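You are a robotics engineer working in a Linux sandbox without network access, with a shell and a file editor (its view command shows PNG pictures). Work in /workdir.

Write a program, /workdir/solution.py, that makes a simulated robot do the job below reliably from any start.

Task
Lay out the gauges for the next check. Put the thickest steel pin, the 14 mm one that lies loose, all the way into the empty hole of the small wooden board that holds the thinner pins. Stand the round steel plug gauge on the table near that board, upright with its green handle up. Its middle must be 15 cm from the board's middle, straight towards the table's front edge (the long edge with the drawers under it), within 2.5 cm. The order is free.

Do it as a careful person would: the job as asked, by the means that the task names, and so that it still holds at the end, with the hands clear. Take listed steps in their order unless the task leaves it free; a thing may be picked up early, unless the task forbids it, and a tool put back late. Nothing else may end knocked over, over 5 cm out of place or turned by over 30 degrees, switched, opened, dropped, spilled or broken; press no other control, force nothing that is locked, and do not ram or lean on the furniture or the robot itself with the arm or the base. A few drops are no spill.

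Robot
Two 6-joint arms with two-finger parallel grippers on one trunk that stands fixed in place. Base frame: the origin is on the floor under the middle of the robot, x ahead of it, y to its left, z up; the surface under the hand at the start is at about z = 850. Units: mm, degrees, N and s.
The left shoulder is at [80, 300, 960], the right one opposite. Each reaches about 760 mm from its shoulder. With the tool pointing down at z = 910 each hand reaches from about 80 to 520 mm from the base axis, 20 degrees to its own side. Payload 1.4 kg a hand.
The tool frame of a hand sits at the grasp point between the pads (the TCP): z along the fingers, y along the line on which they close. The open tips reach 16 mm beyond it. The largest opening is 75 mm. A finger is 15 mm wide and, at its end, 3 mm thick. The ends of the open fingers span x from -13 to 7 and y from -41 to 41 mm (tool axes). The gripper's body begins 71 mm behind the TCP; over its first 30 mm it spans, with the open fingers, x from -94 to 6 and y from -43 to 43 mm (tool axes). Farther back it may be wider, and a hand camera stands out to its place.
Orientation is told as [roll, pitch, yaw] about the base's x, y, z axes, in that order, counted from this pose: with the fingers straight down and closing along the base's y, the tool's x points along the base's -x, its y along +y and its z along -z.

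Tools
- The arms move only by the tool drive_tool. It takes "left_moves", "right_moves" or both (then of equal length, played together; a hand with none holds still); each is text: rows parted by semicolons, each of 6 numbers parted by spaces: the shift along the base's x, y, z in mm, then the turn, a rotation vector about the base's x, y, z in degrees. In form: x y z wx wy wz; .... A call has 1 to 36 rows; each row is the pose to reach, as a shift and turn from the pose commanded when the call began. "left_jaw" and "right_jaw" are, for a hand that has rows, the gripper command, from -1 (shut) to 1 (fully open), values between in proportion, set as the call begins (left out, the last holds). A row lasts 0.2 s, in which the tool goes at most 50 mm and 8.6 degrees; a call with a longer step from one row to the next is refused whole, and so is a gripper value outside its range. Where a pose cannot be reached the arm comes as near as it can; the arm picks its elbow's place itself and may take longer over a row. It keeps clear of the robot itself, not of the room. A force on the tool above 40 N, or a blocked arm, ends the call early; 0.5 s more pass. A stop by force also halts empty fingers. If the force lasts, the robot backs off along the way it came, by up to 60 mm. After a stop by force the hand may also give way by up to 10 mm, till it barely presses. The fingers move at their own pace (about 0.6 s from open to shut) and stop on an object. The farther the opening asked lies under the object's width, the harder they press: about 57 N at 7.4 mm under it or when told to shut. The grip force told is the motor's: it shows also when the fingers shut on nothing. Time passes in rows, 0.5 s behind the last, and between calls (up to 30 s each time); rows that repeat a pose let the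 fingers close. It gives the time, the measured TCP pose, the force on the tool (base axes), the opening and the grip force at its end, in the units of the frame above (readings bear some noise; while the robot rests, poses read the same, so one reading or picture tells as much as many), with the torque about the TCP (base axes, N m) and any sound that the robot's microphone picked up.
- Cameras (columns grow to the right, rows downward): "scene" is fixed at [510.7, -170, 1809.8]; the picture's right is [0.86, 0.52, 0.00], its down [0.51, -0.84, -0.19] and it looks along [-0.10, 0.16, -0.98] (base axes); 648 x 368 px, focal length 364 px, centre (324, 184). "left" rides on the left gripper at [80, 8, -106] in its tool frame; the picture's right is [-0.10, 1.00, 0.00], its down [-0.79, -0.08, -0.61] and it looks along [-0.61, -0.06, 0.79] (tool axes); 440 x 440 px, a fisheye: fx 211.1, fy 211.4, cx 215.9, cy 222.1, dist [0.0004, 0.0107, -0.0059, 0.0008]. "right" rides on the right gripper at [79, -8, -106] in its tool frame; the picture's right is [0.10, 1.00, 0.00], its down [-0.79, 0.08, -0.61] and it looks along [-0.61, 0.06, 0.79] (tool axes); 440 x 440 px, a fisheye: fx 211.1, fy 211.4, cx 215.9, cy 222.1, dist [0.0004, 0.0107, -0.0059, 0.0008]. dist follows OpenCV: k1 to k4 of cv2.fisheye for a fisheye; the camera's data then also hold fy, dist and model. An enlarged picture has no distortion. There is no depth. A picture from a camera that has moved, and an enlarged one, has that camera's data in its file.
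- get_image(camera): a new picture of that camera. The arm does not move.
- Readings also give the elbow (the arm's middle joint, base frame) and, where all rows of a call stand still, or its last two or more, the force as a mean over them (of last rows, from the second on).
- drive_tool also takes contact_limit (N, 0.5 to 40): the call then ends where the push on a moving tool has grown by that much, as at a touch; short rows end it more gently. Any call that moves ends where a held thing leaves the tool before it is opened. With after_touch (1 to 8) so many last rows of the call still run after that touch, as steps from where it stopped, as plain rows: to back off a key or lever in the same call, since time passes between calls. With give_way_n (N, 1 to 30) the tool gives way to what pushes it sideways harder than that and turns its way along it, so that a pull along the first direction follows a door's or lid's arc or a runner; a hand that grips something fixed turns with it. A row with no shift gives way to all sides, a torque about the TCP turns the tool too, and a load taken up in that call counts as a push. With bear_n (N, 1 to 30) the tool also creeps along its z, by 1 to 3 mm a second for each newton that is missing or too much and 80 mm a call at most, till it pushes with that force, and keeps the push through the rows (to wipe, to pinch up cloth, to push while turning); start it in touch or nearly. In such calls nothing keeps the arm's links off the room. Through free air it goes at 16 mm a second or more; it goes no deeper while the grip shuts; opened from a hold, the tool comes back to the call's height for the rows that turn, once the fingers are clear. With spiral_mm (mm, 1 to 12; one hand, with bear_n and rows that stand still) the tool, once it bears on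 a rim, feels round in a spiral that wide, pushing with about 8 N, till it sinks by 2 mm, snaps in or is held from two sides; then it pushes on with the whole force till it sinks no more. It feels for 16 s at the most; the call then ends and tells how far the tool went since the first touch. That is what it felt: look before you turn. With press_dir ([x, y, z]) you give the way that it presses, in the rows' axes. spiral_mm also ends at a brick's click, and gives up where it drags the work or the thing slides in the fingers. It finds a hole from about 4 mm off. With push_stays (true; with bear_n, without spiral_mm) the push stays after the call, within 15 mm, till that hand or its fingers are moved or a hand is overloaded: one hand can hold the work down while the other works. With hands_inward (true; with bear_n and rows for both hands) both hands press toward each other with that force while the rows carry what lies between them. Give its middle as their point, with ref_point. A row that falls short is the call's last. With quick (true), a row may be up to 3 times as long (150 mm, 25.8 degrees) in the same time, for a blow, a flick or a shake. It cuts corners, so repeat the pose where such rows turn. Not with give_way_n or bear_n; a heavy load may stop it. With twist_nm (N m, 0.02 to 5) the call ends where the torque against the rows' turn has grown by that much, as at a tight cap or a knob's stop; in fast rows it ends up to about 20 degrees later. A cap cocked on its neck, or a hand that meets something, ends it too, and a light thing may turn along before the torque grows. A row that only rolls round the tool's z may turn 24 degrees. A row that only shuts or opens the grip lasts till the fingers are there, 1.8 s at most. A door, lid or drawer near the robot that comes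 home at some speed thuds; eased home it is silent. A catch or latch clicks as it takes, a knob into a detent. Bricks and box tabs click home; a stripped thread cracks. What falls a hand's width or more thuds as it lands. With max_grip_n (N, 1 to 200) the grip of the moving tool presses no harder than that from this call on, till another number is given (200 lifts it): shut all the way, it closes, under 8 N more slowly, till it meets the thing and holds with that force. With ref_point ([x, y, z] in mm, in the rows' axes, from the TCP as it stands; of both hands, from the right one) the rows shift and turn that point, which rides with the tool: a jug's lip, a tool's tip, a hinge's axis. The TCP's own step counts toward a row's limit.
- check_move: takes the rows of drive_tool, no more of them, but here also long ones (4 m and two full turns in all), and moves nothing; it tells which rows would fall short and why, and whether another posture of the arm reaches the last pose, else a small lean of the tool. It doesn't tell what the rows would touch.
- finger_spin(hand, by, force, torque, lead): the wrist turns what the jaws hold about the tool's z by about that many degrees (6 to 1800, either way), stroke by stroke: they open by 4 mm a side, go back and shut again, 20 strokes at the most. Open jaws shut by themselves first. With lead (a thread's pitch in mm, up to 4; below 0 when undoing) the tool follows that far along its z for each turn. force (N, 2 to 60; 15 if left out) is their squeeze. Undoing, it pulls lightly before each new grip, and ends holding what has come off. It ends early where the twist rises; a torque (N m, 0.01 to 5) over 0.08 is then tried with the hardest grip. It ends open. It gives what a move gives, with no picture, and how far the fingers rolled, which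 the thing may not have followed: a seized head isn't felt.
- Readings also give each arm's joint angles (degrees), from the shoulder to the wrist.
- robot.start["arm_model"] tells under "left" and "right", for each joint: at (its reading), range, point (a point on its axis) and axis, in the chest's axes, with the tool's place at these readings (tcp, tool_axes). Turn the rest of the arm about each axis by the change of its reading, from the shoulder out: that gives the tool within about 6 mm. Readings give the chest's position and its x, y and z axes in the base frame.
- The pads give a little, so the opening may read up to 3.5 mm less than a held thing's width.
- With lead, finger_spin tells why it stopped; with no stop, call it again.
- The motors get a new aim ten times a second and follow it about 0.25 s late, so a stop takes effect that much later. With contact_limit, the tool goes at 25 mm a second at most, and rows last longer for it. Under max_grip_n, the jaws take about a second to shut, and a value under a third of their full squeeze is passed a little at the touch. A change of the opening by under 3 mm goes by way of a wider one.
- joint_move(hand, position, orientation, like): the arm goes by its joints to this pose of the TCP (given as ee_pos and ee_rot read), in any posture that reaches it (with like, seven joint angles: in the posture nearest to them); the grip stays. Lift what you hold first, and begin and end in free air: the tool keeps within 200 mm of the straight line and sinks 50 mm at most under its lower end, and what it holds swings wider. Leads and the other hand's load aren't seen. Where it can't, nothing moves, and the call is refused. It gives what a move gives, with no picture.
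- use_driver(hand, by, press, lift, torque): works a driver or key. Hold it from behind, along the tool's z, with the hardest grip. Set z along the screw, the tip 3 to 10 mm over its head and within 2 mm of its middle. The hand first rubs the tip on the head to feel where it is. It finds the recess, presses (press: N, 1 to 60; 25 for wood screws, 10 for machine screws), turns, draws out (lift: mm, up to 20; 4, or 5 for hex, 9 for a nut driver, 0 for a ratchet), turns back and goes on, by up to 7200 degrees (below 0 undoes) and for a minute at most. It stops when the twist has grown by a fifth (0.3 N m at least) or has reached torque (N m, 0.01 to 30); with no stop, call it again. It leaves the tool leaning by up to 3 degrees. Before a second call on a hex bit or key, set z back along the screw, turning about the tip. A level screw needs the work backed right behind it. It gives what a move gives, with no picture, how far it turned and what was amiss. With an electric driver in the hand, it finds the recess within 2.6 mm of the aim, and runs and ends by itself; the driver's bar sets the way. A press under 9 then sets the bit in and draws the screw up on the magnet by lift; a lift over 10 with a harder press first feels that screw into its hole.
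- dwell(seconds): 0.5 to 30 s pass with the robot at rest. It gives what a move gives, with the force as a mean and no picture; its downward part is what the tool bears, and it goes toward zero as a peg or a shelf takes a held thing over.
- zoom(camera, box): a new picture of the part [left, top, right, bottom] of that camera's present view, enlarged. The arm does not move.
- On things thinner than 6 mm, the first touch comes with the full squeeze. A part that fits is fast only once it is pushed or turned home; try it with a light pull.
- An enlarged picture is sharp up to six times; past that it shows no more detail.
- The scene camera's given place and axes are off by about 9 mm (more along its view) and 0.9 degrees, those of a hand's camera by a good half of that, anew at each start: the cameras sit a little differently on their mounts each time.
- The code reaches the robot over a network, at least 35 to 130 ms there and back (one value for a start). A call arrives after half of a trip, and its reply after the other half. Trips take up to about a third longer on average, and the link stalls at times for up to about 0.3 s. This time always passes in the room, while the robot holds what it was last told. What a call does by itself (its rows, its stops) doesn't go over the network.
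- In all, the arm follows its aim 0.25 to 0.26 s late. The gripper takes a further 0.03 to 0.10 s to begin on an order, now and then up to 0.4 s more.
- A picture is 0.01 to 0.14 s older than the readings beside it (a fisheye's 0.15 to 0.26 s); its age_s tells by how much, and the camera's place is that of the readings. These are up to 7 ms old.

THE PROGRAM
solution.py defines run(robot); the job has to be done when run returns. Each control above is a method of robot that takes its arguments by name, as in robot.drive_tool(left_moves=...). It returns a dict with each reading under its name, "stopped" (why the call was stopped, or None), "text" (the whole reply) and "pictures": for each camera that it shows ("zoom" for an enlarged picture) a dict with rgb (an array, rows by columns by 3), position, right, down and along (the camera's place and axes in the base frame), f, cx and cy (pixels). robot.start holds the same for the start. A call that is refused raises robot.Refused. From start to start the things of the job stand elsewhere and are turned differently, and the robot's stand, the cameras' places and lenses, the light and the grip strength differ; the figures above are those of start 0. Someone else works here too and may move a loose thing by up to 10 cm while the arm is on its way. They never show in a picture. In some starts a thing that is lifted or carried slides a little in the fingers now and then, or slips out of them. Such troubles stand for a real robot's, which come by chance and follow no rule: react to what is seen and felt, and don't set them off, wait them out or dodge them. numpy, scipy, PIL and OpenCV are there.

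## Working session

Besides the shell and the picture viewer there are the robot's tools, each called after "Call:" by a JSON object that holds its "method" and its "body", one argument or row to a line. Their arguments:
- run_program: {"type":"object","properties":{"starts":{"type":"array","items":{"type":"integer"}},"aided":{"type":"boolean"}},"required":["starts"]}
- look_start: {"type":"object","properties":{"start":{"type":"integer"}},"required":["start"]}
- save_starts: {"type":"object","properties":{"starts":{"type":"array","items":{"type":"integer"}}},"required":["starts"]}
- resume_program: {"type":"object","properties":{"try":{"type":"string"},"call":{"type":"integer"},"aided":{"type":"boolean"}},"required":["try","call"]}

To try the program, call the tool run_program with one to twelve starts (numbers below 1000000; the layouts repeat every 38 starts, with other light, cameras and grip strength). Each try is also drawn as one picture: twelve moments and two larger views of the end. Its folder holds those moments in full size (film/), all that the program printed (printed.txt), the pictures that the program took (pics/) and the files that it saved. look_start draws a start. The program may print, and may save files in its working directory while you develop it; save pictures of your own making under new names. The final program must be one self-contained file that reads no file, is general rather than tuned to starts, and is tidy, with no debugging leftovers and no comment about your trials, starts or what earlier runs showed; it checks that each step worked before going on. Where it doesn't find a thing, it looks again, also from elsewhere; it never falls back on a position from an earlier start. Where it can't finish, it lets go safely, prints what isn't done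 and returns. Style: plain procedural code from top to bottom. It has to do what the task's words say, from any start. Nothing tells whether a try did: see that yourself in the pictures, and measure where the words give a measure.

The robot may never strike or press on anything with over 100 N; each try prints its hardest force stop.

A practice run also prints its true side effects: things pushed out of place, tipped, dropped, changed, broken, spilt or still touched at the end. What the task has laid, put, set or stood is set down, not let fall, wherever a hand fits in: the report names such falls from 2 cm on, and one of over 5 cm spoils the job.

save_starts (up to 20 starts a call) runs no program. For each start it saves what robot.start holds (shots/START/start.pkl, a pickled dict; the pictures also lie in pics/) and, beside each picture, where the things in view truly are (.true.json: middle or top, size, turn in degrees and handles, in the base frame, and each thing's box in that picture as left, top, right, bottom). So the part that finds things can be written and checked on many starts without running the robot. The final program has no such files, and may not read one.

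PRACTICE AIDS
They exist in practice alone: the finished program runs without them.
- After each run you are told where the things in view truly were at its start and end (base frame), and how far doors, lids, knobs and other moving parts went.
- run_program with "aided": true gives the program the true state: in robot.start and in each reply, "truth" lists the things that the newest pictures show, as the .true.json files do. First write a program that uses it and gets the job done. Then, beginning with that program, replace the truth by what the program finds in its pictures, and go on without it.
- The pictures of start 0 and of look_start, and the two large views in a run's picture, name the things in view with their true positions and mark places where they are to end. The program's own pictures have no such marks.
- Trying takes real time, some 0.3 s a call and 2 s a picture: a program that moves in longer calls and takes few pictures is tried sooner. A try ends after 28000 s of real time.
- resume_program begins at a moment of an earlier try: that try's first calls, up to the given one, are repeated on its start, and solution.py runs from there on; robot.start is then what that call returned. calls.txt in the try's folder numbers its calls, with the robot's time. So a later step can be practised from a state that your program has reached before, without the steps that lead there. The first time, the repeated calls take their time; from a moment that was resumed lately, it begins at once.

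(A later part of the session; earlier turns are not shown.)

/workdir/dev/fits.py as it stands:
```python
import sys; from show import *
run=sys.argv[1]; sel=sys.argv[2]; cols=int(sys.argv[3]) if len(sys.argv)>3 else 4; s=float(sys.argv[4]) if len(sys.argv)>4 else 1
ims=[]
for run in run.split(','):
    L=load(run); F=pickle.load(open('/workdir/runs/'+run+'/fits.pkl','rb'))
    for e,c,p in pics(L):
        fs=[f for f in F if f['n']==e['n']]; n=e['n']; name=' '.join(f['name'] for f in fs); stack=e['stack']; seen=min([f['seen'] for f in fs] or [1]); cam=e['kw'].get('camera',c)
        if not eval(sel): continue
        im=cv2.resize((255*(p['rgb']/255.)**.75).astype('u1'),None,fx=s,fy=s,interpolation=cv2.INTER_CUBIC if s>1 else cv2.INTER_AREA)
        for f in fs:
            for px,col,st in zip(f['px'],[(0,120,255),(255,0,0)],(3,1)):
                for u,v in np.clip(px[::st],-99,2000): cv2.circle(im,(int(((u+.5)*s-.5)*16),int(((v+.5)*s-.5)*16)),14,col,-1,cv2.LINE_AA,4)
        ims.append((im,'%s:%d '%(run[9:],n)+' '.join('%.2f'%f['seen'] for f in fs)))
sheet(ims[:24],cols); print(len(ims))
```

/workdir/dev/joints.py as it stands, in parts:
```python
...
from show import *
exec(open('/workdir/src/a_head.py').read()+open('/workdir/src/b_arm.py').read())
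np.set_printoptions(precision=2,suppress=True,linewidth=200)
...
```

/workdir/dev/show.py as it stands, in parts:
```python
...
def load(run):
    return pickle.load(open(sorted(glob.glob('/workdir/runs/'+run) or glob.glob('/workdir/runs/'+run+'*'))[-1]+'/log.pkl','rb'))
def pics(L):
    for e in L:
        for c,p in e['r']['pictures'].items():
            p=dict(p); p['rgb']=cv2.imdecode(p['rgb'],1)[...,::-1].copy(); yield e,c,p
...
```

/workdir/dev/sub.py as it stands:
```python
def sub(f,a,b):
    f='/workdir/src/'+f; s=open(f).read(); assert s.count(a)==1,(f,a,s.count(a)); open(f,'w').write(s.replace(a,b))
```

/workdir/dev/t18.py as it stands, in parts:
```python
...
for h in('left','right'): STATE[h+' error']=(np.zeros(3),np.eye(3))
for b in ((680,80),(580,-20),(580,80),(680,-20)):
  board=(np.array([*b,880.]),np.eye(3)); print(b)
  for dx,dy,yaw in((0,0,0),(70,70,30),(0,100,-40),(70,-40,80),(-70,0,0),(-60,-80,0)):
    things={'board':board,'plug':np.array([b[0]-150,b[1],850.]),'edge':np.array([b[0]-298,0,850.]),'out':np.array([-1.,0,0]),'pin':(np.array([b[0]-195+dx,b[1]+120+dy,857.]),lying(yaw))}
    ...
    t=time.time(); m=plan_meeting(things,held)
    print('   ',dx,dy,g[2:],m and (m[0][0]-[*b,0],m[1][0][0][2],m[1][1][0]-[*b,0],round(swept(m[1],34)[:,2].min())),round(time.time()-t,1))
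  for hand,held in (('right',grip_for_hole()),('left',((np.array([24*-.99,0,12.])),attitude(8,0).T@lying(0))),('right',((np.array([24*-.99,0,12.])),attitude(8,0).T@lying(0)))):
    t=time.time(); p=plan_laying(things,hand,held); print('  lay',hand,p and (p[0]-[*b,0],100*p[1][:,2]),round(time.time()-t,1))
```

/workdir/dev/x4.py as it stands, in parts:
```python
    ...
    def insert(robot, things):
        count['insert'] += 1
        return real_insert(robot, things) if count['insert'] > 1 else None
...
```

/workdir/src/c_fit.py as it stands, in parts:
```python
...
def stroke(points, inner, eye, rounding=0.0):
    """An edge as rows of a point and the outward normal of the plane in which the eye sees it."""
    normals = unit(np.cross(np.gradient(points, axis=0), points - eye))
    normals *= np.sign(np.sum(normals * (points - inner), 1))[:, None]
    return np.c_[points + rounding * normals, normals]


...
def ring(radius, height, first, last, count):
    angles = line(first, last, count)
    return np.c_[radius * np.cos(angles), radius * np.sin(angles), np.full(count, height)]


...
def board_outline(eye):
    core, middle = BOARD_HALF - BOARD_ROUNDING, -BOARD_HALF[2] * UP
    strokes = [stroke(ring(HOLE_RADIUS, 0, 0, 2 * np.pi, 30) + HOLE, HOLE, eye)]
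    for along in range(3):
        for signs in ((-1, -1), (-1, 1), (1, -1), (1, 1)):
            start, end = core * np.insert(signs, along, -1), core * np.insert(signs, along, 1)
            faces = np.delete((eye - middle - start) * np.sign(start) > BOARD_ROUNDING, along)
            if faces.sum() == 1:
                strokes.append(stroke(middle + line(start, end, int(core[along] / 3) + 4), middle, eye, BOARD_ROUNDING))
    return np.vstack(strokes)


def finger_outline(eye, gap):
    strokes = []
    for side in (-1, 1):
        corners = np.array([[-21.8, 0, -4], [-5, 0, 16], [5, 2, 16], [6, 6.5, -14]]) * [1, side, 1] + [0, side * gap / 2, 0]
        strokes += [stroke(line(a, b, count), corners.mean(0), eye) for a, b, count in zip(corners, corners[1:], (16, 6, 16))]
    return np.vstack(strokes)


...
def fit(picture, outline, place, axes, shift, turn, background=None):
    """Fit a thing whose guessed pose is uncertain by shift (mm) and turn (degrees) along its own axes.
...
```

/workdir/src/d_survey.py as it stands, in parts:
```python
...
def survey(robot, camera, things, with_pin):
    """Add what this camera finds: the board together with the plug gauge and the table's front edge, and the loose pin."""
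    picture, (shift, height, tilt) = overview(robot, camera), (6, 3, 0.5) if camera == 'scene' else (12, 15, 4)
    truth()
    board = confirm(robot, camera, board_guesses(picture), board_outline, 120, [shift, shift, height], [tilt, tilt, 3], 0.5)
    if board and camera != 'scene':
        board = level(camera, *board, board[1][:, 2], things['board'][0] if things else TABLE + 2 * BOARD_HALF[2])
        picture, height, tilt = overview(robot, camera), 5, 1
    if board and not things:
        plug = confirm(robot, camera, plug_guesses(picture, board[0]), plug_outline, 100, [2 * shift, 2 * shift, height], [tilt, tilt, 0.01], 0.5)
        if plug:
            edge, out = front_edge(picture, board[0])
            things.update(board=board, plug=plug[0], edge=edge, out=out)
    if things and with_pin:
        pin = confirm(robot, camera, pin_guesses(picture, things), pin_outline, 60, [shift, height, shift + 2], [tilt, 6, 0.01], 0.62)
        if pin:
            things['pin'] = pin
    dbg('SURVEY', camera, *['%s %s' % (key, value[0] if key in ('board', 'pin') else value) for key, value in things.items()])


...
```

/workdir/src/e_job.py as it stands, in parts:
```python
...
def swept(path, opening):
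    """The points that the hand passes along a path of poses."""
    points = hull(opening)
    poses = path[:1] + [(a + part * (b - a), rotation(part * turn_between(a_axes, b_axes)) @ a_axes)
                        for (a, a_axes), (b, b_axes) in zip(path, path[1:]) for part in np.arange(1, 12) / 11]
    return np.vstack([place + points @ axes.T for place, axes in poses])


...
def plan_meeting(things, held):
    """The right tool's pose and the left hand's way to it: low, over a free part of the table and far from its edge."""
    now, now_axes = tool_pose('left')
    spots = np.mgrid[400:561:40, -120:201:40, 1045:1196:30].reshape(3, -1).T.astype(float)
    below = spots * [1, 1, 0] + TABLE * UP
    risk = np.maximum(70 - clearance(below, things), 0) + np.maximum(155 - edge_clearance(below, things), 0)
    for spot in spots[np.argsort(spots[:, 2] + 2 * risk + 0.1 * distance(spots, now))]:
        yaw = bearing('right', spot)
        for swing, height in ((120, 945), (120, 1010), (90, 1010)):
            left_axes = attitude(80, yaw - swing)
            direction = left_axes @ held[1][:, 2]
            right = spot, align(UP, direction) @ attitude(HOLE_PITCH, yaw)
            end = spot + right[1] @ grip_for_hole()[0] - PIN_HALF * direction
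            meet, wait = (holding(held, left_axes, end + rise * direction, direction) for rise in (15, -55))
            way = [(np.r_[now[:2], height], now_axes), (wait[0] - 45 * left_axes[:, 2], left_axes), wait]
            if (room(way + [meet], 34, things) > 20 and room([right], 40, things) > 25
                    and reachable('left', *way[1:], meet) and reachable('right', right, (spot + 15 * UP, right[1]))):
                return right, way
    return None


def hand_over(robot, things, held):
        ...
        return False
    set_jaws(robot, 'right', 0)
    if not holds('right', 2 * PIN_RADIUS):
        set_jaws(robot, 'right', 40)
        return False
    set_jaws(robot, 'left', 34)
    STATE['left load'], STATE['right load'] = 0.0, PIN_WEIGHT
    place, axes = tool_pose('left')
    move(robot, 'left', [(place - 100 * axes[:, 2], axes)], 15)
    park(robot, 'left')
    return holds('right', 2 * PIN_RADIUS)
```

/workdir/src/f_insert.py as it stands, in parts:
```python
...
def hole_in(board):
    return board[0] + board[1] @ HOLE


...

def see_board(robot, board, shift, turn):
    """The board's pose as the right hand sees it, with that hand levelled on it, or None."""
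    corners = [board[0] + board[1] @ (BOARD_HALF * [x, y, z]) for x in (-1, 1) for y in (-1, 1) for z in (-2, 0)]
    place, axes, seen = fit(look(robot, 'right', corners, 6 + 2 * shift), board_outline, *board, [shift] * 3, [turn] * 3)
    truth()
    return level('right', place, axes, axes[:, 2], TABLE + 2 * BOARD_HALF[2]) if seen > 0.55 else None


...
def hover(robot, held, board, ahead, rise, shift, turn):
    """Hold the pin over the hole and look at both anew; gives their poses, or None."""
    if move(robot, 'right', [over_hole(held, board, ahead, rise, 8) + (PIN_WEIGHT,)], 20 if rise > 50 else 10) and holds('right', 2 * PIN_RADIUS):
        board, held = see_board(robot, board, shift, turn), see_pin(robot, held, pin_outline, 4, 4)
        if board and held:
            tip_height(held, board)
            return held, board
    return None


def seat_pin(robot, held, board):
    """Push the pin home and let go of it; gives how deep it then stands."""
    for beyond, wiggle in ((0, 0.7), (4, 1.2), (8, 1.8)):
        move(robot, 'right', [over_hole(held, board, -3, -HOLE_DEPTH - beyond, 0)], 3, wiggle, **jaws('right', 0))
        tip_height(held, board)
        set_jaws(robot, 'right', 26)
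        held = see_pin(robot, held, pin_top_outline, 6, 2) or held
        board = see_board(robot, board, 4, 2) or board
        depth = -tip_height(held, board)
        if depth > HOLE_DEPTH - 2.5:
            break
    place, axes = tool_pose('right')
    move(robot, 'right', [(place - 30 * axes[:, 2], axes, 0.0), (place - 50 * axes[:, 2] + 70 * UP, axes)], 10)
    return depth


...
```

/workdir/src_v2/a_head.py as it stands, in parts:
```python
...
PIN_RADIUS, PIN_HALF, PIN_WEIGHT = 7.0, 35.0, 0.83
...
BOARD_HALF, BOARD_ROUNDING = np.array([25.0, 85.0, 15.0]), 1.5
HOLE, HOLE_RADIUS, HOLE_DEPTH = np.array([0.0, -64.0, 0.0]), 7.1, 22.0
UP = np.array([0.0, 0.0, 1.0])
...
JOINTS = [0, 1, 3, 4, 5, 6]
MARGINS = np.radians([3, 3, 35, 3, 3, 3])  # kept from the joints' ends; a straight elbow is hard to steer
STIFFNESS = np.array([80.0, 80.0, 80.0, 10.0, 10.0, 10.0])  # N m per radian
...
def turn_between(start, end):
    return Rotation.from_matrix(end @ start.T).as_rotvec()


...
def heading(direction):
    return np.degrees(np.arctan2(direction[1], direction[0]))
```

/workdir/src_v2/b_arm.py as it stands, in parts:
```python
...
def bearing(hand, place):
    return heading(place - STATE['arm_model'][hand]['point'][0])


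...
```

```bash
cd /workdir; python3 dev/digest.py "022*"; awk '$1>=68' runs/022_start25/notes.txt | cut -c1-200 | head -70
```

```text
== 022_start21 calibra: 89-95 confirm:board 22-90 confirm:plug 83-86 confirm:pin 99-99 move_pl:plug 72-86 pick_pi:pin 77-95 hand_ov:pin_top 75-86 see_boa:board 62-91 see_pin:pin 67-72 see_pin:pin_top 66-76
    R10[ 76 -234  -2] R28[ 23 -65 -1] R46[-2 -2 -0] grip('left',([1.,-0.,-0.]),8,0) o61 o27 o3 o3 o2 t-58,18,84 t4,-3,14 t4,0,-0 t-3,1,-3 t-6,2,-15 t-6,1,-23 t-3,0,-21 END 20.9 [ 0.1 -0.5 -0.9] held [22.1  0.4  9.7]
== 022_start24 calibra: 91-95 confirm:board 81-94 confirm:plug 6-84 confirm:pin 98-98 move_pl:plug 73-78 pick_pi:pin 79-97 hand_ov:pin_top 84-86 see_boa:board 63-91 see_pin:pin 68-78 see_pin:pin_top 69-78
    R10[ -4 -130  0] R30[-0 2 0] grip('left',([1.,0.01,0.]),8,0) o68 o19 o2 t-26,-1,77 t3,0,10 t3,0,-1 t-3,-1,-3 t-5,0,-11 t-2,-0,-13 t-1,-0,-22 END 22.47 [0.3 2.5 0. ] held [22.1 -0.1 15.9]
== 022_start25 calibra: 88-94 confirm:board 18-74 confirm:plug 3-78 confirm:pin 75-81 move_pl:plug 15-80 pick_pi:pin 72-95 hand_ov:pin_top 75-91 see_boa:board 56-88 see_pin:pin 57-72 see_pin:pin_top 50-82
    R13[ 131 -256  -1] R28[ 138 -312  -1] R47[ 0 -1 -2 ] grip('left',([1.,-0.01,-0.]),8,0) o57 o28 o2 !!75 REACH left hand out of reach, approached as far as the arm can: row 6 (row 6: joint 4 at it t-49,2,83 t1,-1,8 t4,-0,-1 t-3,0,-4 t-8,1,-13 t-5,0,-21 t-9,-3,-17 t-0,-5,-18 t-14,-1,-17 t0,-6,-16 t-5,3,-20 R116[-20 -4  -2] END 19.65 [-3.4  1.1 -1.9] held [0.1 1.5 1.5]
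== 022_start27 calibra: 91-91 confirm:board 21-85 confirm:plug 8-82 confirm:pin 87-87 move_pl:plug 76-82 pick_pi:pin 79-96 hand_ov:pin_top 71-92 see_boa:board 67-91 see_pin:pin 66-70 see_pin:pin_top 72-92
    R11[ 96 -179  -2] R29[-52 11 -2] R47[ 0 -2 -2] grip('left',([1.,0.,-0.]),8,0) o58 o29 o5 o4 o2 t-50,6,79 t4,4,14 t5,-1,-2 t-4,-0,-6 t-8,-0,-14 t-2,0,-19 t-1,-0,-22 END 22.5 [ 1.7  1.6 -1.9] held [26.9 -1.1 11.2]
== 022_start28 calibra: 93-95 confirm:board 75-88 confirm:plug 5-76 confirm:pin 99-99 move_pl:plug 69-78 pick_pi:pin 86-96 hand_ov:pin_top 70-86 see_boa:board 69-92 see_pin:pin 79-85 see_pin:pin_top 73-81
    R10[ 13 -101  -0] R28[-21 -61 -0] R47[-3 -3 0] grip('left',([1.,-0.01,-0.]),8,0) o58 o28 o5 o0 t-44,-4,81 t4,-4,14 t5,-0,-0 t-4,0,-3 t-8,1,-16 t-6,1,-22 t-3,-0,-22 END 22.5 [-0.4 -1.6  0.5] held [18.1  0.1  8.6]
== 022_start29 calibra: 92-95 confirm:board 90-99 confirm:plug 76-78 confirm:pin 84-85 move_pl:plug 68-82 pick_pi:pin 77-94 hand_ov:pin_top 80-93 see_boa:board 67-91 see_pin:pin 71-72 see_pin:pin_top 56-59
    R10[ 19 -301  2] R28[-3 -3 2] grip('left',([1.,0.01,-0.]),8,0) o55 o25 o3 o2 t-50,5,74 t4,-2,11 t4,1,-1 t-3,2,-4 t-7,0,-16 t-4,0,-23 t-1,-0,-22 END 21.89 [-1.4 -1.   2.6] held [24.1  0.2  9.2]
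== 022_start30 calibra: 95-96 confirm:board 18-83 confirm:plug 73-76 confirm:pin 95-95 pick_pi:pin 77-97 hand_ov:pin_top 70-84 see_boa:board 83-86 see_pin:pin 65-67 see_pin:pin_top 77-79 move_pl:plug 72-79
    R10[ -9 -246  1] grip('left',([1.,-0.01,-0.]),8,0) o68 o27 o1 t-29,-18,90 t-2,-3,10 t3,0,-1 t-4,1,-4 t-6,1,-13 t-6,1,-23 t-9,0,-20 R67[ -5 -246   1] END 19.55 [0.3 7.6 1.5] held [21.6 -0.4 11.6]
== 022_start31 calibra: 91-93 confirm:board 87-96 confirm:plug 88-92 confirm:pin 99-99 move_pl:plug 76-79 pick_pi:pin 78-94 hand_ov:pin_top 80-89 see_boa:board 64-89 see_pin:pin 69-73 see_pin:pin_top 72-73
    R10[ 53 -200  -0] R28[-2 -3 2 ] grip('left',([1.,-0.,-0.]),8,0) o54 o30 o2 t-39,14,74 t3,-1,15 t4,0,-1 t-3,2,-4 t-8,2,-16 t-5,0,-24 t-1,-0,-22 END 21.99 [0.8 0.  2. ] held [24.2 -0.1 10.2]
 69 fit pin_top [477.7 214.1 995.6] d [-0.5 -1.6  0.3] [ 0. -0. -0.] seen 0.91
 69 TRUE pin [462.0, 222.0, 996.0] yaw -162.0 tilt 162; plug [429.0, 80.0, 912.0] yaw 144.0 tilt 0; board [580.0, 80.0, 865.0] yaw -90.0 tilt 0
 69 offset [ -0.2  -2.4 -28.3] [-0.9 -0.3  0. ]
 70 move left [ 460.3  232.3 1006.3] miss [ 0.8 -0.2 -1.2] [ 0.3 -0.7  0.1]
 72 fit pin_top [ 478.6  210.  1024.2] d [ 1.   1.5 -0.8] [ 0.1  0.3 -0. ] seen 0.76
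 72 TRUE pin [463.0, 218.0, 1024.0] yaw -162.0 tilt 163; plug [429.0, 80.0, 912.0] yaw 144.0 tilt 0; board [580.0, 80.0, 865.0] yaw -90.0 tilt 0
 72 offset [1.7 1.6 0.4] [ 0.3 -0.9 -0.3]
 73 jaws right 12.9
 74 jaws left 33.7
 75 REACH left hand out of reach, approached as far as the arm can: row 6 (row 6: joint 4 at its end (1 is at the shoulder); short by 7.0 mm and 0.0 degrees)
 76 move left [ 300.  370. 1090.] miss [ 1.9 -0.3 -1.5] [ 0.  -0.3 -0.2]
 77 move right [ 515.4  -34.8 1077.7] miss [ 0.2  2.1 14.5] [ 0.9 -2.   0.5]
 78 move right [ 541.3  -19.8 1022.7] miss [2.2 0.4 0.6] [ 0.1  0.1 -0.1]
 80 fit board [591.6  71.4 879.4] d [5.2 1.6 1. ] [-0.1  0.5 -0.2] seen 0.88
 80 TRUE pin [533.0, -9.0, 999.0] yaw 177.0 tilt 174; plug [429.0, 80.0, 912.0] yaw 144.0 tilt 0; board [580.0, 80.0, 865.0] yaw -90.0 tilt 0
 80 level right [-10.3  -4.6  -1.7] [ 1.6 -3.1 -2.2]
 82 fit pin [544.2 -17.7 998. ] d [-1.2  0.6  0.6] [ 0.5  0.3 -0. ] seen 0.57
 82 tip-hole [-49.4   2.3  83.4] lean [-8.2 -0.2 -0.6] held [21.5  0.3 11.9]
 82 CHECKPOINT hole
 83 move right [586.2   4.  951.6] miss [1.1 2.6 4.7] [ 0.4 -0.5  0.3]
 85 fit board [593.8  71.1 880. ] d [ 0.4 -0.5  0. ] [0.1 0.  0.2] seen 0.83
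 85 TRUE pin [577.0, 14.0, 923.0] yaw 177.0 tilt 175; plug [429.0, 80.0, 912.0] yaw 144.0 tilt 0; board [580.0, 80.0, 865.0] yaw -90.0 tilt 0
 85 level right [-10.4  -4.7  -1.8] [ 1.6 -3.1 -2.3]
 87 fit pin [590.6   4.3 923.2] d [ 1.2 -0.1 -0.1] [0.  0.6 0. ] seen 0.72
 87 tip-hole [ 0.8 -1.1  8.5] lean [-6.7  0.2 -0.4] held [21.2  0.3 13. ]
 88 move right [583.1   1.  937.7] miss [-0.3  0.1  0.8] [ 0.2 -0.   0.2]
 88 tip-hole [ 4.1 -0.4 -0.8] lean [-11.8   0.2  -1.2] held [21.2  0.3 13. ]
 89 move right [579.7  -0.9 938. ] miss [-2.1 -1.3  3.5] [-0.4  0.2 -0.5]
 89 tip-hole [-3.1  0.5 -4.4] lean [-6.4 -0.3 -0.4] held [21.2  0.3 13. ]
 90 move right [586.8   3.2 932.6] miss [2.8 0.7 6.6] [ 0.5 -1.  -0.3]
 92 fit pin_top [586.8   4.3 901.6] d [0.7 0.  0.3] [0.1 0.3 0. ] seen 0.63
 92 tip-hole [ -7.5   1.  -13.4] lean [ 1.4 -0.2 -0. ] held [20.7  0.4 13.3]
 93 move right [587.2   3.4 917.3] miss [ 1.5  0.5 -1.1] [ 0.2 -0.2 -0.1]
 93 tip-hole [ -4.8   0.3 -20.9] lean [ 0.3  0.1 -0. ] held [20.7  0.4 13.3]
 94 jaws right 25.8
 96 fit pin_top [589.1   4.6 893.1] d [ 1.2 -0.2  2.2] [-0.4  0.1 -0. ] seen 0.82
 98 fit board [598.6  74.8 874.7] d [ 4.7  4.  -5.3] [ 0.4  7.4 -0.2] seen 0.77
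 98 TRUE pin [576.0, 13.0, 893.0] yaw 177.0 tilt 180; plug [429.0, 80.0, 912.0] yaw 144.0 tilt 0; board [578.0, 77.0, 865.0] yaw -92.0 tilt 0
 98 level right [-17.2  -9.4   2.5] [ 3.4 -9.2 -6.1]
 98 tip-hole [ -9.   -2.7 -17.3] lean [-5.5  4.5 -0.4] held [18.1  0.2 13.4]
 99 move right [604.    5.8 910.9] miss [-3.2  2.5 -8.1] [0.5 1.4 0.1]
 99 tip-hole [ -0.4  -4.8 -17.8] lean [-1.   1.1 -0. ] held [18.1  0.2 13.4]
100 jaws right 25.8
102 fit pin_top [607.3   6.2 896.9] d [-1.7  1.9  9.3] [-1.3 -0.4 -0. ] seen 0.51
104 fit board [619.4  76.7 877.9] d [ 7.3  3.  -2.1] [-0.2  2.6  1.6] seen 0.78
104 TRUE pin [585.0, 16.0, 893.0] yaw 177.0 tilt 180; plug [429.0, 80.0, 912.0] yaw 144.0 tilt 0; board [584.0, 80.0, 865.0] yaw -90.0 tilt 0
104 level right [-19.8 -10.6   4.1] [  3.8 -11.5  -7.1]
104 tip-hole [-13.6  -0.8 -16.8] lean [-2.5  2.8 -0.1] held [10.3  1.9  8.1]
105 move right [620.2   8.2 897.7] miss [ -3.8   2.6 -13.8] [1.1 2.3 0.1]
105 tip-hole [  0.3  -5.9 -16.1] lean [-1.4  2.1 -0.1] held [10.3  1.9  8.1]
106 jaws right 25.8
108 fit pin_top [621.9   8.4 897.3] d [-1.9 -0.6 11.9] [-0.6 -0.6 -0. ] seen 0.58
110 fit board [632.4  71.6 882.3] d [ 8.3 -5.5  2.3] [ 0.4  0.8 -3.9] seen 0.56
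110 TRUE pin [599.0, 19.0, 893.0] yaw 178.0 tilt 180; plug [429.0, 80.0, 912.0] yaw 144.0 tilt 0; board [602.0, 83.0, 865.0] yaw -93.0 tilt 0
110 level right [-18.7 -11.8   5.7] [  4.2 -11.9  -7.8]
110 tip-hole [ -5.4   2.8 -19.6] lean [-0.9  1.9 -0. ] held [0.1 1.5 1.5]
111 move right [582.3 -16.1 986.3] miss [-3.   1.6  4.5] [0.3 0.1 0.2]
112 move right [ 300. -370. 1090.] miss [ 0.8  3.2 -5.3] [ 0.3  0.5 -0. ]
113 TRUE pin [598.0, 19.0, 893.0] yaw 177.0 tilt 180; plug [429.0, 80.0, 912.0] yaw 144.0 tilt 0
114 fit board [608.1  72.3 878.6] d [ 1.2 -0.6 -1.4] [ 0.  -0.1 -2.9] seen 0.61
115 fit board [ 771.2 -271.   875.8] d [-15.3  -1.2  -4.2] [0. 0. 2.] seen 0.22
116 fit plug [437.2  70.3 847.9] d [ 4.3 -2.7 -2.1] [-0.4 -0.2 -0. ] seen 0.77
116 SURVEY scene board [608.15  72.26 878.61] plug [437.24  70.27 847.86] edge [292.    72.26 850.  ] out [-1.    0.01 -0.  ]
116 ROUND 11 plug off [-20.9  -4.   -2.1] spot [458.2  74.2 850. ]
117 move right [ 383.7   17.7 1029.9] miss [ 1.8  0.4 -1.7] [ 0.4 -0.3  0.3]
119 fit plug [486.2  82.8 867.7] d [49.  12.6 19.8] [  2.3 -11.   -0. ] seen 0.81
119 level right [-2.5  0.2 -7.4] [ 0.6 -2.4 -3.1]
120 move right [402.6  44.  980. ] miss [-0.5 -3.6 -5.4] [-0.6  0.8 -0.6]
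122 fit plug [430.5  69.5 848.6] d [ 1.1 -1.5 -1.4] [-0.2 -0.2  0. ] seen 0.71
122 level right [-3.6  0.8 -8.3] [ 0.5 -2.4 -2.9]
```

```bash
cd /workdir; python3 dev/fits.py 022_start25,022_start30,022_start21,022_start24 "'seat_pin' in stack and 'board' in name" 3 1
```

```text
6
```

View /workdir/pics/a.png

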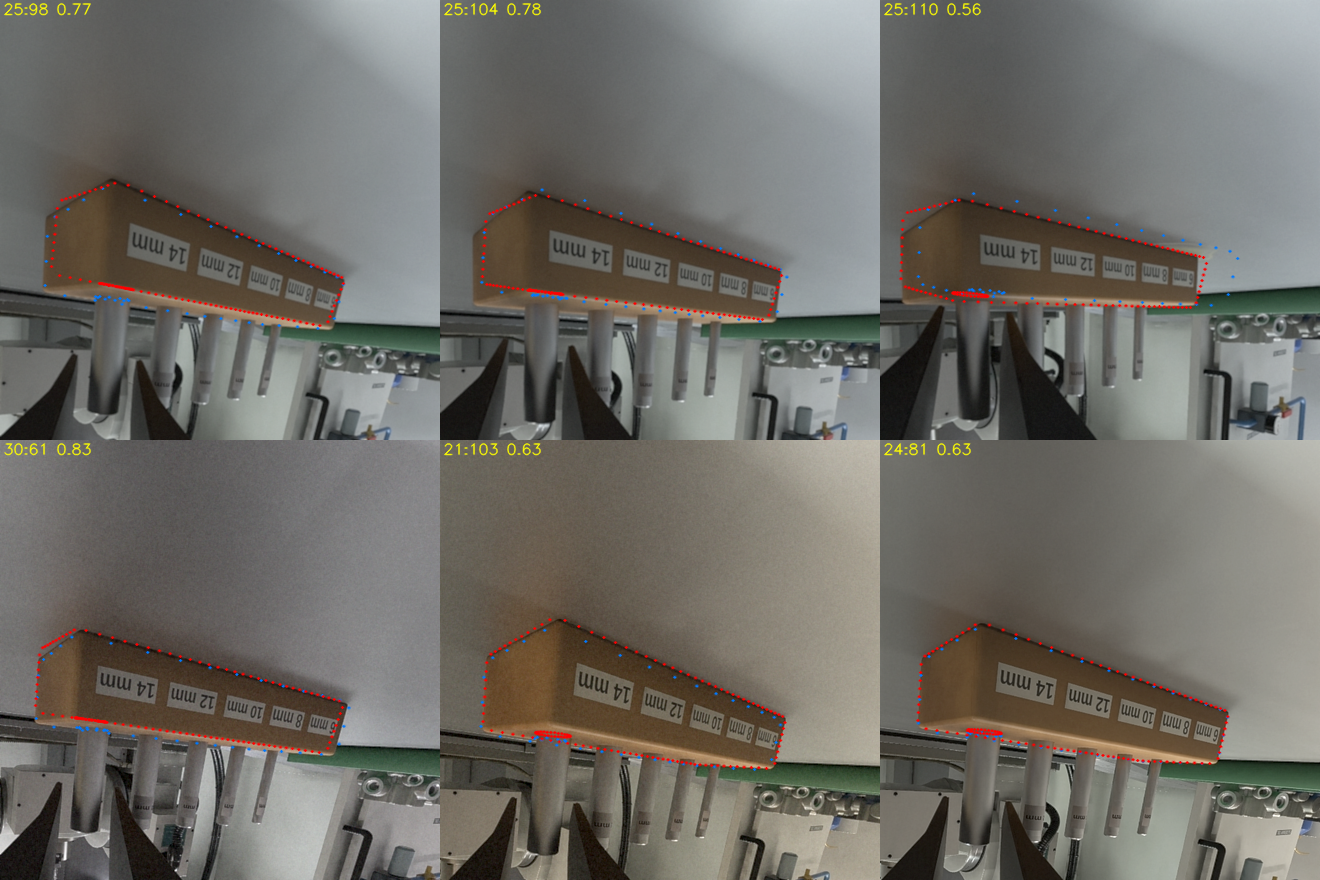

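```bash
cd /workdir; python3 - <<'EOF'
import sys; sys.path.insert(0,'dev')
from sub import sub
sub('c_fit.py','''    core, middle = BOARD_HALF - BOARD_ROUNDING, -BOARD_HALF[2] * UP
    strokes = [stroke(ring(HOLE_RADIUS, 0, 0, 2 * np.pi, 30) + HOLE, HOLE, eye)]
''','''    core, middle, strokes = BOARD_HALF - BOARD_ROUNDING, -BOARD_HALF[2] * UP, []
''')
sub('c_fit.py','''def finger_outline(''','''def board_and_hole_outline(eye):
    return np.vstack([board_outline(eye), stroke(ring(HOLE_RADIUS, 0, 0, 2 * np.pi, 30) + HOLE, HOLE, eye)])


def finger_outline(''')
sub('f_insert.py',"def see_board(robot, board, shift, turn):","def see_board(robot, board, outline, shift, tilt):")
sub('f_insert.py',"board_outline, *board, [shift] * 3, [turn] * 3)","outline, *board, [shift] * 3, [tilt, tilt, max(tilt, 2)])")
sub('f_insert.py',"see_board(robot, board, shift, turn), see_pin","see_board(robot, board, board_and_hole_outline, shift, turn), see_pin")
sub('f_insert.py',"see_board(robot, board, 4, 2) or board","see_board(robot, board, board_outline, 4, 1) or board")
EOF
cat > dev/t19.py <<'EOF'
# depth estimate at the seated pose
import sys,time; sys.path.insert(0,'/workdir/dev'); from show import *
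exec(''.join(open(f).read() for f in sorted(glob.glob('/workdir/src/[a-f]_*.py'))))
note_fit=lambda *a:None; dbg=note_fit
np.set_printoptions(precision=1,suppress=True,linewidth=200)
for d in sorted(sum((glob.glob('/workdir/runs/'+r) for r in sys.argv[1].split(',')),[])):
    run=d.split('/')[-1]; L=load(run); F=pickle.load(open(d+'/fits.pkl','rb')); P={e['n']:(e,p) for e,c,p in pics(L) if c=='zoom'}
    S=[f for f in F if f['n'] in P and 'seat_pin' in P[f['n']][0]['stack']][:2]
    if len(S)<2: continue
    a,b=S; pin=fit({**P[a['n']][1],**a['view']},pin_top_outline,*a['guess'],a['shift'],a['turn'])
    bo=fit({**P[b['n']][1],**b['view']},board_outline,*b['guess'],[4]*3,[1,1,2])
    tip=pin[0]-PIN_HALF*pin[1][:,2]
    print(run,'pin %.2f board %.2f'%(pin[2],bo[2]),'refit',(tip-hole_in(bo))@bo[1],'no refit',(tip-hole_in(b['guess']))@b['guess'][1],'turn',np.degrees(turn_between(b['guess'][1],bo[1])))
EOF
python3 dev/t19.py "016*,018*,020*,021*,022*"; python3 dev/t13.py "016_start3,018_start1*,021_start2*,022*" "name=='board_outline' and caller=='confirm'"
```

```text
016_start0 pin 0.83 board 0.70 refit [ -0.6  -0.7 -22.1] no refit [ -2.4  -0.8 -22.4] turn [-0.1 -0.1 -0.3]
016_start11 pin 0.92 board 0.83 refit [ -1.8  -0.9 -22.3] no refit [ -5.5  -1.9 -26.3] turn [-0.2 -0.2 -0.6]
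016_start14 pin 0.81 board 0.76 refit [ -1.6  -0.8 -22.4] no refit [ -3.4   0.5 -22.2] turn [-0.2 -0.3 -0.1]
016_start3 pin 0.92 board 0.80 refit [ -2.6  -1.8 -22.3] no refit [ -4.8  -2.  -22.5] turn [ 0.7  0.4 -0.6]
018_start10 pin 0.81 board 0.77 refit [ -0.2  -0.6 -22.3] no refit [ -0.9  -2.  -22.8] turn [ 0.2 -0.1  0.3]
018_start12 pin 0.88 board 0.73 refit [  1.2   0.8 -23.9] no refit [ -3.5   0.4 -22.3] turn [-0.7 -1.1 -1. ]
018_start13 pin 0.75 board 0.80 refit [ -0.7  -0.4 -21.9] no refit [ -1.6  -1.2 -22.1] turn [-0.1 -0.1 -0.1]
018_start15 pin 0.93 board 0.72 refit [ -1.2  -0.7 -22. ] no refit [ -2.8  -0.4 -22. ] turn [ 0.  -0.1 -0.2]
018_start16 pin 0.60 board 0.75 refit [  0.9   0.2 -22.3] no refit [  3.8   0.2 -22.2] turn [-0.1  0.4  0.5]
018_start6 pin 0.69 board 0.83 refit [ -1.5  -0.9 -22.2] no refit [ -2.3  -1.6 -23.3] turn [ 0.4  0.1 -0.1]
018_start7 pin 0.85 board 0.77 refit [  0.8   0.1 -21.6] no refit [ -0.9  -1.3 -21.7] turn [-0.1 -0.  -0.7]
018_start8 pin 0.91 board 0.75 refit [ -0.5  -0.7 -22.3] no refit [ -0.7  -1.1 -23.1] turn [0.4 0.1 0.1]
020_start22 pin 0.72 board 0.77 refit [ -0.8  -0.8 -21.8] no refit [ -6.3  -1.6 -24.4] turn [ 0.1 -0.2 -1.7]
021_start19 pin 0.79 board 0.79 refit [ -0.6  -0.4 -21.7] no refit [ -7.7  -0.9 -23.6] turn [ 0.5 -0.  -2.4]
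022_start21 pin 0.77 board 0.72 refit [ -0.7  -0.6 -21.7] no refit [ -5.3  -1.5 -22.6] turn [-0.  -0.2 -0.9]
022_start24 pin 0.78 board 0.76 refit [ -0.5  -0.7 -22.3] no refit [ -1.2  -1.2 -23.2] turn [ 0.2 -0.  -0.2]
022_start25 pin 0.82 board 0.82 refit [  0.2  -0.4 -22. ] no refit [ -4.1  -2.8 -21.9] turn [ 0.1 -0.6 -1.2]
022_start27 pin 0.92 board 0.78 refit [ -0.3  -0.6 -22.5] no refit [ -3.2  -1.7 -24.3] turn [ 0.1 -0.  -0.3]
022_start28 pin 0.74 board 0.81 refit [ -2.5  -1.5 -22.3] no refit [ -6.6  -2.7 -22.7] turn [-0.1 -0.3 -1.1]
022_start29 pin 0.57 board 0.80 refit [ -1.2  -0.7 -21.7] no refit [ -4.7  -1.9 -22.6] turn [ 0.2  0.  -0.8]
022_start30 pin 0.79 board 0.85 refit [ -2.8  -1.3 -22.3] no refit [ -6.4  -2.1 -22.9] turn [ 0.3  0.2 -1.7]
022_start31 pin 0.74 board 0.75 refit [ -0.6  -0.7 -22. ] no refit [ -5.3  -1.7 -23. ] turn [ 0.1 -0.3 -1. ]
018_start16 26 scene confirm board_outline 0.82 -> 0.70 [ 0.  -3.1  0. ]
022_start25 8 scene confirm board_outline 0.74 -> 0.57 [-0.2 -3.   0.5]
022_start25 23 scene confirm board_outline 0.75 -> 0.57 [-0.1  0.1  0.6]
022_start25 44 scene confirm board_outline 0.74 -> 0.57 [-0.2 -3.   0.4]
022_start25 114 scene confirm board_outline 0.61 -> 0.56 [-0.3 -3.1  0.5]
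022_start30 8 scene confirm board_outline 0.83 -> 0.78 [ 0.5  3.9 -1.2]
022_start30 83 scene confirm board_outline 0.69 -> 0.74 [ 0.5  3.7 -1.1]
confirmboard_outline 84 mean 0.86 -> 0.83, min 0.60 -> 0.55
```

```bash
cd /workdir; sed -i 's/board_guesses(picture), board_outline, 120/board_guesses(picture), board_and_hole_outline, 120/' src/d_survey.py; python3 dev/fits.py 022_start25,022_start30,022_start28 "cam=='scene' and fs and 0.4<seen<0.8 and (n<14 or n>80)" 3 0.9
```

```text
13
```

View /workdir/pics/a.png

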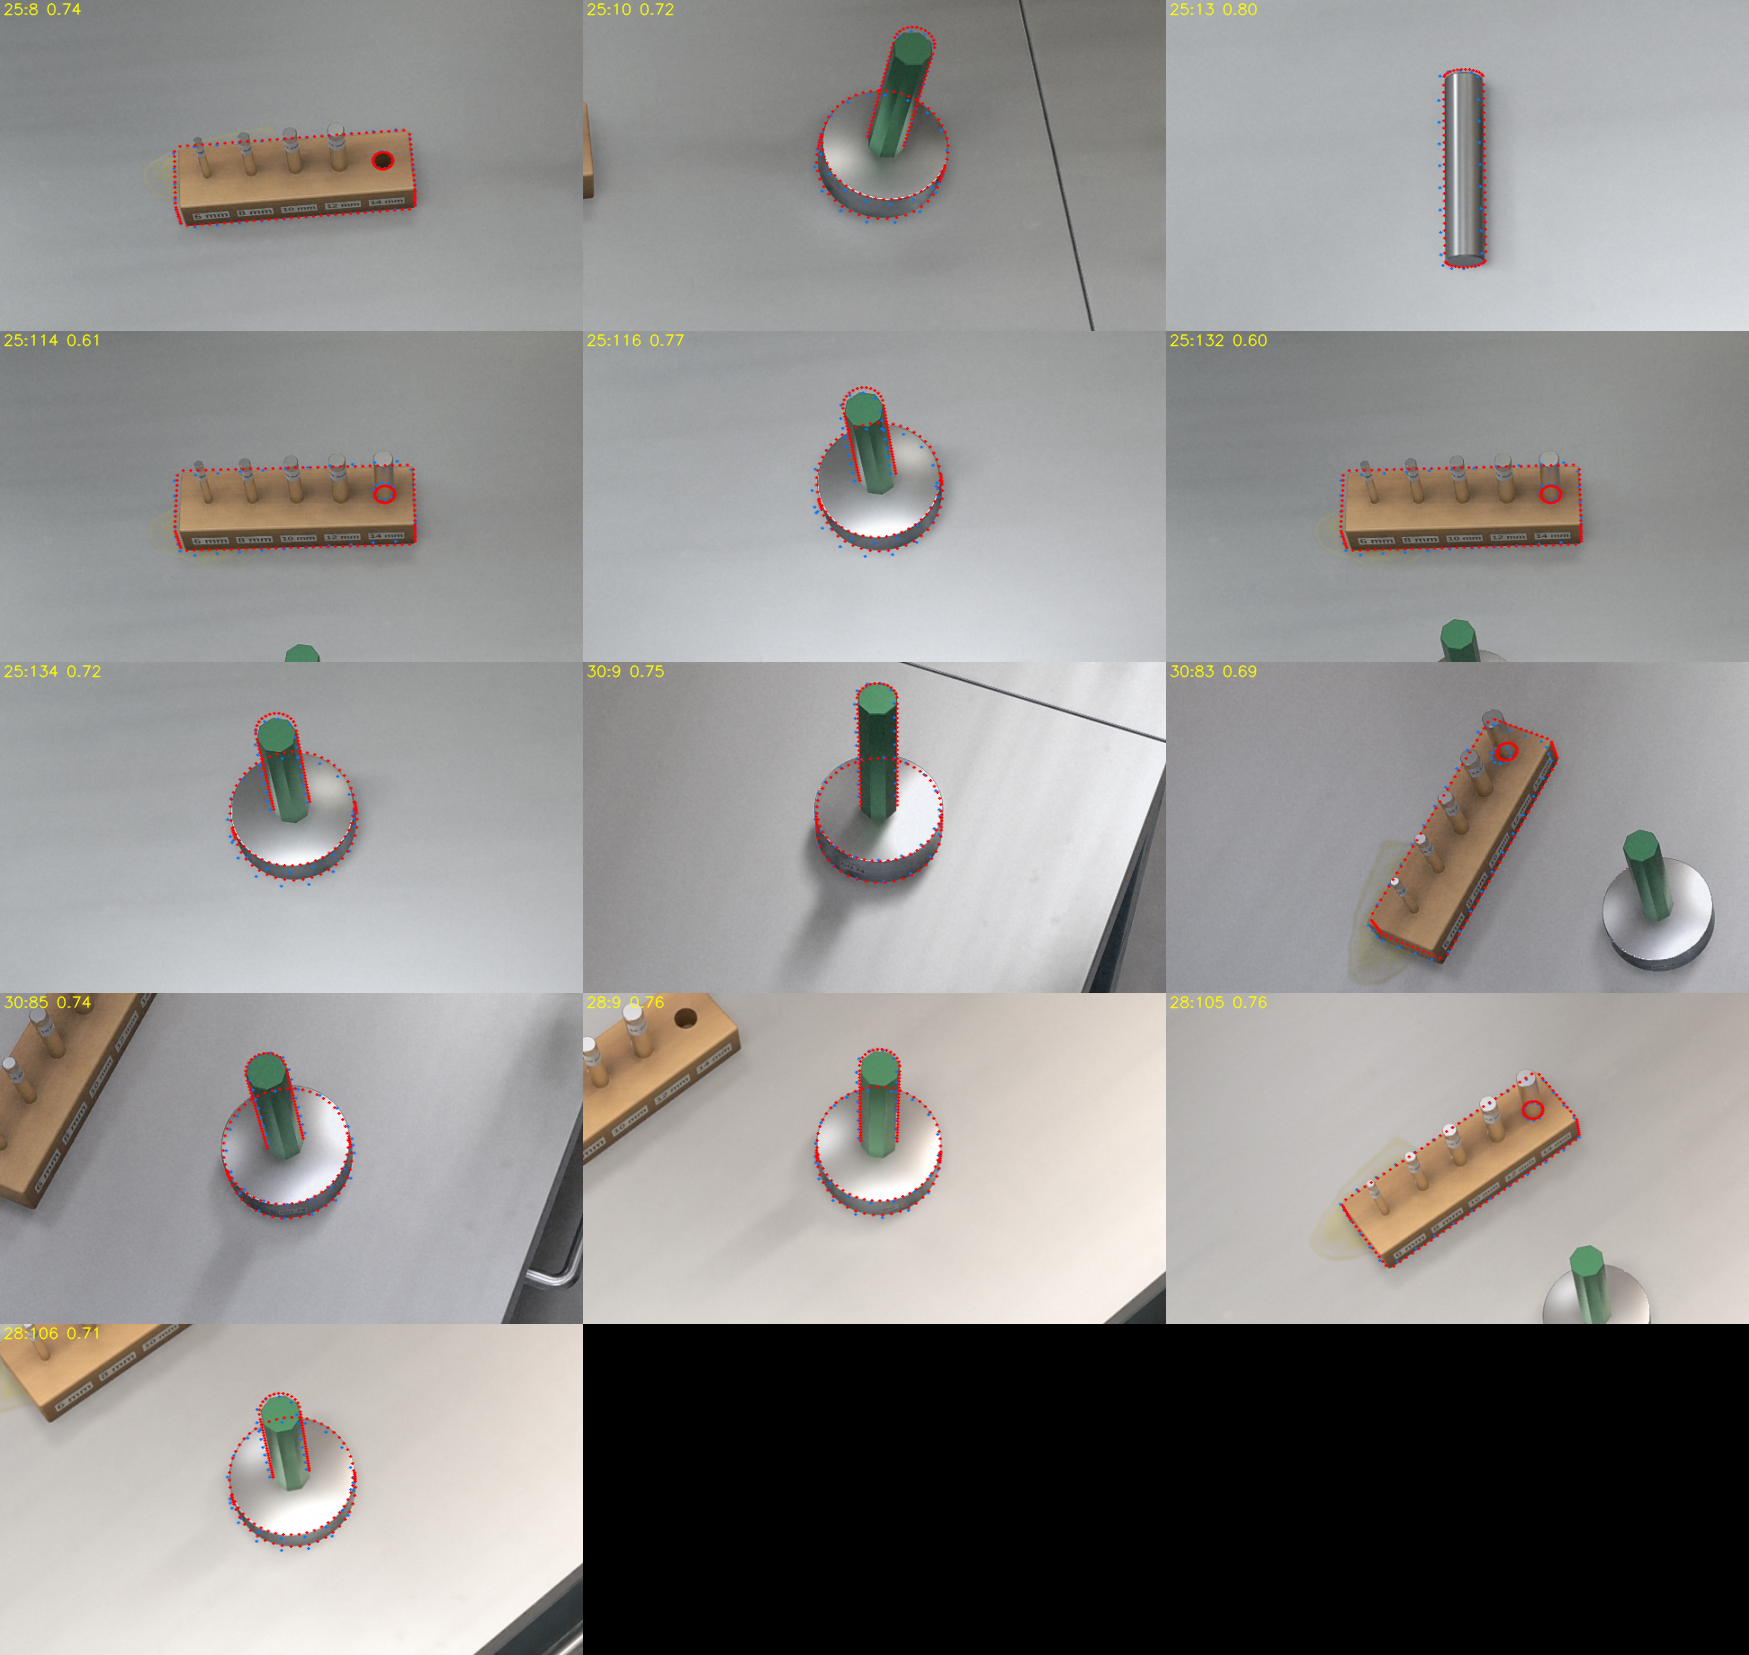

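```bash
cd /workdir; python3 - <<'EOF'
import sys; sys.path.insert(0,'/workdir/dev'); from show import *
L=load('022_start25')
for e in L:
    if e['n'] in (70,74,75,76,77): print(e['n'],e['r']['left_joint angles'],e['r']['left_ee_pos'],e['r']['right_joint angles'],[l for l in e['r']['text'].split('\n') if 'reach' in l])
print(L[75]['kw'])
EOF
grep -c REACH runs/022*/notes.txt | tr '\n' ' '; grep -h "^ *[0-9]* move right" runs/022*/notes.txt | awk '{print}' | python3 -c "
import sys,re,numpy as np
for l in sys.stdin:
    m=re.findall(r'\[(.*?)\]',l); v=np.array(m[1].split(),float)
    if np.linalg.norm(v)>10: print(l.strip())"
```

```text
70 [-13.3, 11.7, 0.0, 113.1, 15.8, 10.0, -49.9] [459.7, 232.1, 1005.1] [47.0, 39.0, 0.0, 67.8, 1.2, 79.8, 15.2] []
74 [-13.2, 11.5, 0.0, 113.1, 15.7, 10.0, -50.0] [459.8, 231.1, 1006.5] [47.1, 39.0, 0.0, 67.8, 1.2, 79.8, 15.0] []
75 [-23.0, 25.5, 0.0, 88.5, 88.3, 7.5, -113.7] [441.5, 288.4, 1021.2] [47.1, 39.1, 0.0, 67.7, 1.2, 79.8, 15.0] ['left hand out of reach, approached as far as the arm can: row 6 (row 6: joint 4 at its end (1 is at the shoulder); short by 7.0 mm and 0.0 degrees)']
76 [-16.8, -22.0, 0.0, 100.3, 67.7, 89.2, -1.3] [296.6, 370.0, 1089.5] [47.1, 39.1, 0.0, 67.7, 1.2, 79.8, 15.0] []
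77 [-16.8, -22.0, 0.0, 100.2, 67.7, 89.1, -1.4] [296.7, 369.9, 1089.7] [29.9, 10.4, 0.0, 101.8, -0.4, 88.4, 2.2] []
{'left_moves': '-0.72 9.95 -1.97 -0.35 0.64 0.14; -4.10 19.46 -0.67 -0.38 0.62 0.17; -8.09 30.71 0.85 -0.40 0.61 0.20; -12.46 43.11 2.47 -0.41 0.60 0.25; -17.42 56.16 3.15 -0.10 0.72 0.18; -24.93 64.50 6.18 0.49 0.75 1.42; -28.17 73.24 7.02 1.02 0.95 2.70; -30.83 80.62 7.67 1.46 1.13 3.79; -32.73 86.40 8.14 1.85 1.15 4.62'}
runs/022_start21/notes.txt:0 runs/022_start24/notes.txt:0 runs/022_start25/notes.txt:1 runs/022_start27/notes.txt:0 runs/022_start28/notes.txt:0 runs/022_start29/notes.txt:0 runs/022_start30/notes.txt:0 runs/022_start31/notes.txt:0 82 move right [ 546.2  -22.4 1074. ] miss [-0.3  0.3 11.1] [ 0.7 -2.   0.1]
60 move right [ 525.   -56.  1078.8] miss [ 2.3  0.1 14.7] [ 0.8 -1.9  0.1]
77 move right [ 515.4  -34.8 1077.7] miss [ 0.2  2.1 14.5] [ 0.9 -2.   0.5]
105 move right [620.2   8.2 897.7] miss [ -3.8   2.6 -13.8] [1.1 2.3 0.1]
83 move right [ 550.7  -68.5 1074.5] miss [-1.4  1.4 15.1] [ 0.9 -2.   0.6]
80 move right [ 567.3  -73.8 1078.3] miss [ 1.6 -0.6 15.1] [ 1.  -2.   0.1]
61 move right [ 506.7  -67.4 1081.1] miss [ 4.3  2.3 12. ] [ 0.7 -2.  -0. ]
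62 move right [ 533.4  -53.6 1026.1] miss [ 3.1  1.  10. ] [ 0.7 -1.7 -0.1]
40 move right [ 529.7 -128.7 1081.8] miss [ 2.8  1.3 11.8] [ 0.5 -1.6  0.2]
58 move right [ 556.9  -57.  1077.3] miss [ 2.4 -1.  12.6] [ 0.5 -1.6 -0.4]
```

```bash
cd /workdir; python3 - <<'EOF'
import sys; sys.path.insert(0,'dev')
from sub import sub
sub('a_head.py',"np.radians([3, 3, 35, 3, 3, 3])  # kept from the joints' ends; a straight elbow is hard to steer","np.radians([3, 3, 35, 3, 18, 3])  # kept from the joints' ends; a straight elbow or a folded wrist is hard to steer")
sub('e_job.py',"[(place - 100 * axes[:, 2], axes)], 15)","[(place - 70 * axes[:, 2], axes)], 12)")
sub('e_job.py',"((120, 945), (120, 1010), (90, 1010))","((105, 945), (120, 945), (105, 1010), (90, 1010))")
sub('d_survey.py',"[tilt, tilt, 3], 0.5)","[tilt, tilt, 3], 0.42)")
sub('d_survey.py',"[tilt, tilt, 0.01], 0.5)","[tilt, tilt, 0.01], 0.45)")
sub('d_survey.py',"[tilt, 6, 0.01], 0.62)","[tilt, 6, 0.01], 0.6)")
s=open('dev/t18.py').read()
s=s[:s.index("  for hand,held in")].replace("round(swept(m[1],34)[:,2].min())","round(heading(m[1][1][1][:,2])-bearing('right',m[0][0]))").replace("((0,0,0),(70,70,30),(0,100,-40),(70,-40,80),(-70,0,0),(-60,-80,0))","((0,0,0),(70,70,30),(70,-40,80))").replace("(680,-20)):","(680,-20),(630,80),(580,30),(630,30)):")
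open('dev/t20.py','w').write(s)
EOF
python3 dev/t20.py | sed 's/array//g; s/np.float64//g'
```

```text
(680, 80)
    0 0 (8, 0) (([-160., -160., 1075.]), (1010.0), ([-195.,  -81.,  985.]), -90) 0.4
    70 70 (15, 0) (([-160., -120., 1105.]), (1010.0), ([-206.,  -33., 1020.]), -90) 0.7
    70 -40 (8, 10) (([-160.,   80., 1045.]), (945.0), ([-201.,  156.,  956.]), -105) 0.4
(580, -20)
    0 0 (8, 0) (([-100.,  100., 1045.]), (945.0), ([-137.,  178.,  956.]), -105) 0.1
    70 70 (8, 0) (([-100.,  180., 1045.]), (945.0), ([-144.,  254.,  956.]), -105) 0.1
    70 -40 (8, 0) (([-100.,  100., 1045.]), (945.0), ([-137.,  178.,  956.]), -105) 0.0
(580, 80)
    0 0 (8, 0) (([-100.,   80., 1075.]), (945.0), ([-144.,  154.,  986.]), -105) 0.4
    70 70 (8, 0) (([-100.,   80., 1075.]), (945.0), ([-144.,  154.,  986.]), -105) 0.4
    70 -40 (8, 0) (([-100.,   80., 1075.]), (945.0), ([-144.,  154.,  986.]), -105) 0.3
(680, -20)
    0 0 (8, 0) (([-120.,  140., 1045.]), (945.0), ([-154.,  220.,  956.]), -105) 0.0
    70 70 (22, 0) (([-120.,  140., 1045.]), (1010.0), ([-189.,  226.,  966.]), -90) 0.1
    70 -40 (8, 20) (([-120.,  140., 1045.]), (945.0), ([-154.,  220.,  956.]), -105) 0.0
(630, 80)
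    0 0 (8, 0) (([-110.,   80., 1045.]), (945.0), ([-151.,  156.,  956.]), -105) 0.2
    70 70 (8, 0) (([-110.,   80., 1045.]), (945.0), ([-151.,  156.,  956.]), -105) 0.2
    70 -40 (8, 10) (([-110.,   80., 1045.]), (945.0), ([-151.,  156.,  956.]), -105) 0.2
(580, 30)
    0 0 (8, 0) (([-100.,  130., 1045.]), (945.0), ([-144.,  204.,  956.]), -105) 0.1
    70 70 (8, 0) (([-100.,  130., 1045.]), (945.0), ([-144.,  204.,  956.]), -105) 0.1
    70 -40 (8, 0) (([-100.,  130., 1045.]), (945.0), ([-144.,  204.,  956.]), -105) 0.0
(630, 30)
    0 0 (8, 0) (([-110.,  130., 1045.]), (945.0), ([-151.,  206.,  956.]), -105) 0.0
    70 70 (8, 0) (([-110.,  130., 1045.]), (945.0), ([-151.,  206.,  956.]), -105) 0.0
    70 -40 (8, 10) (([-110.,  130., 1045.]), (945.0), ([-151.,  206.,  956.]), -105) 0.0
```

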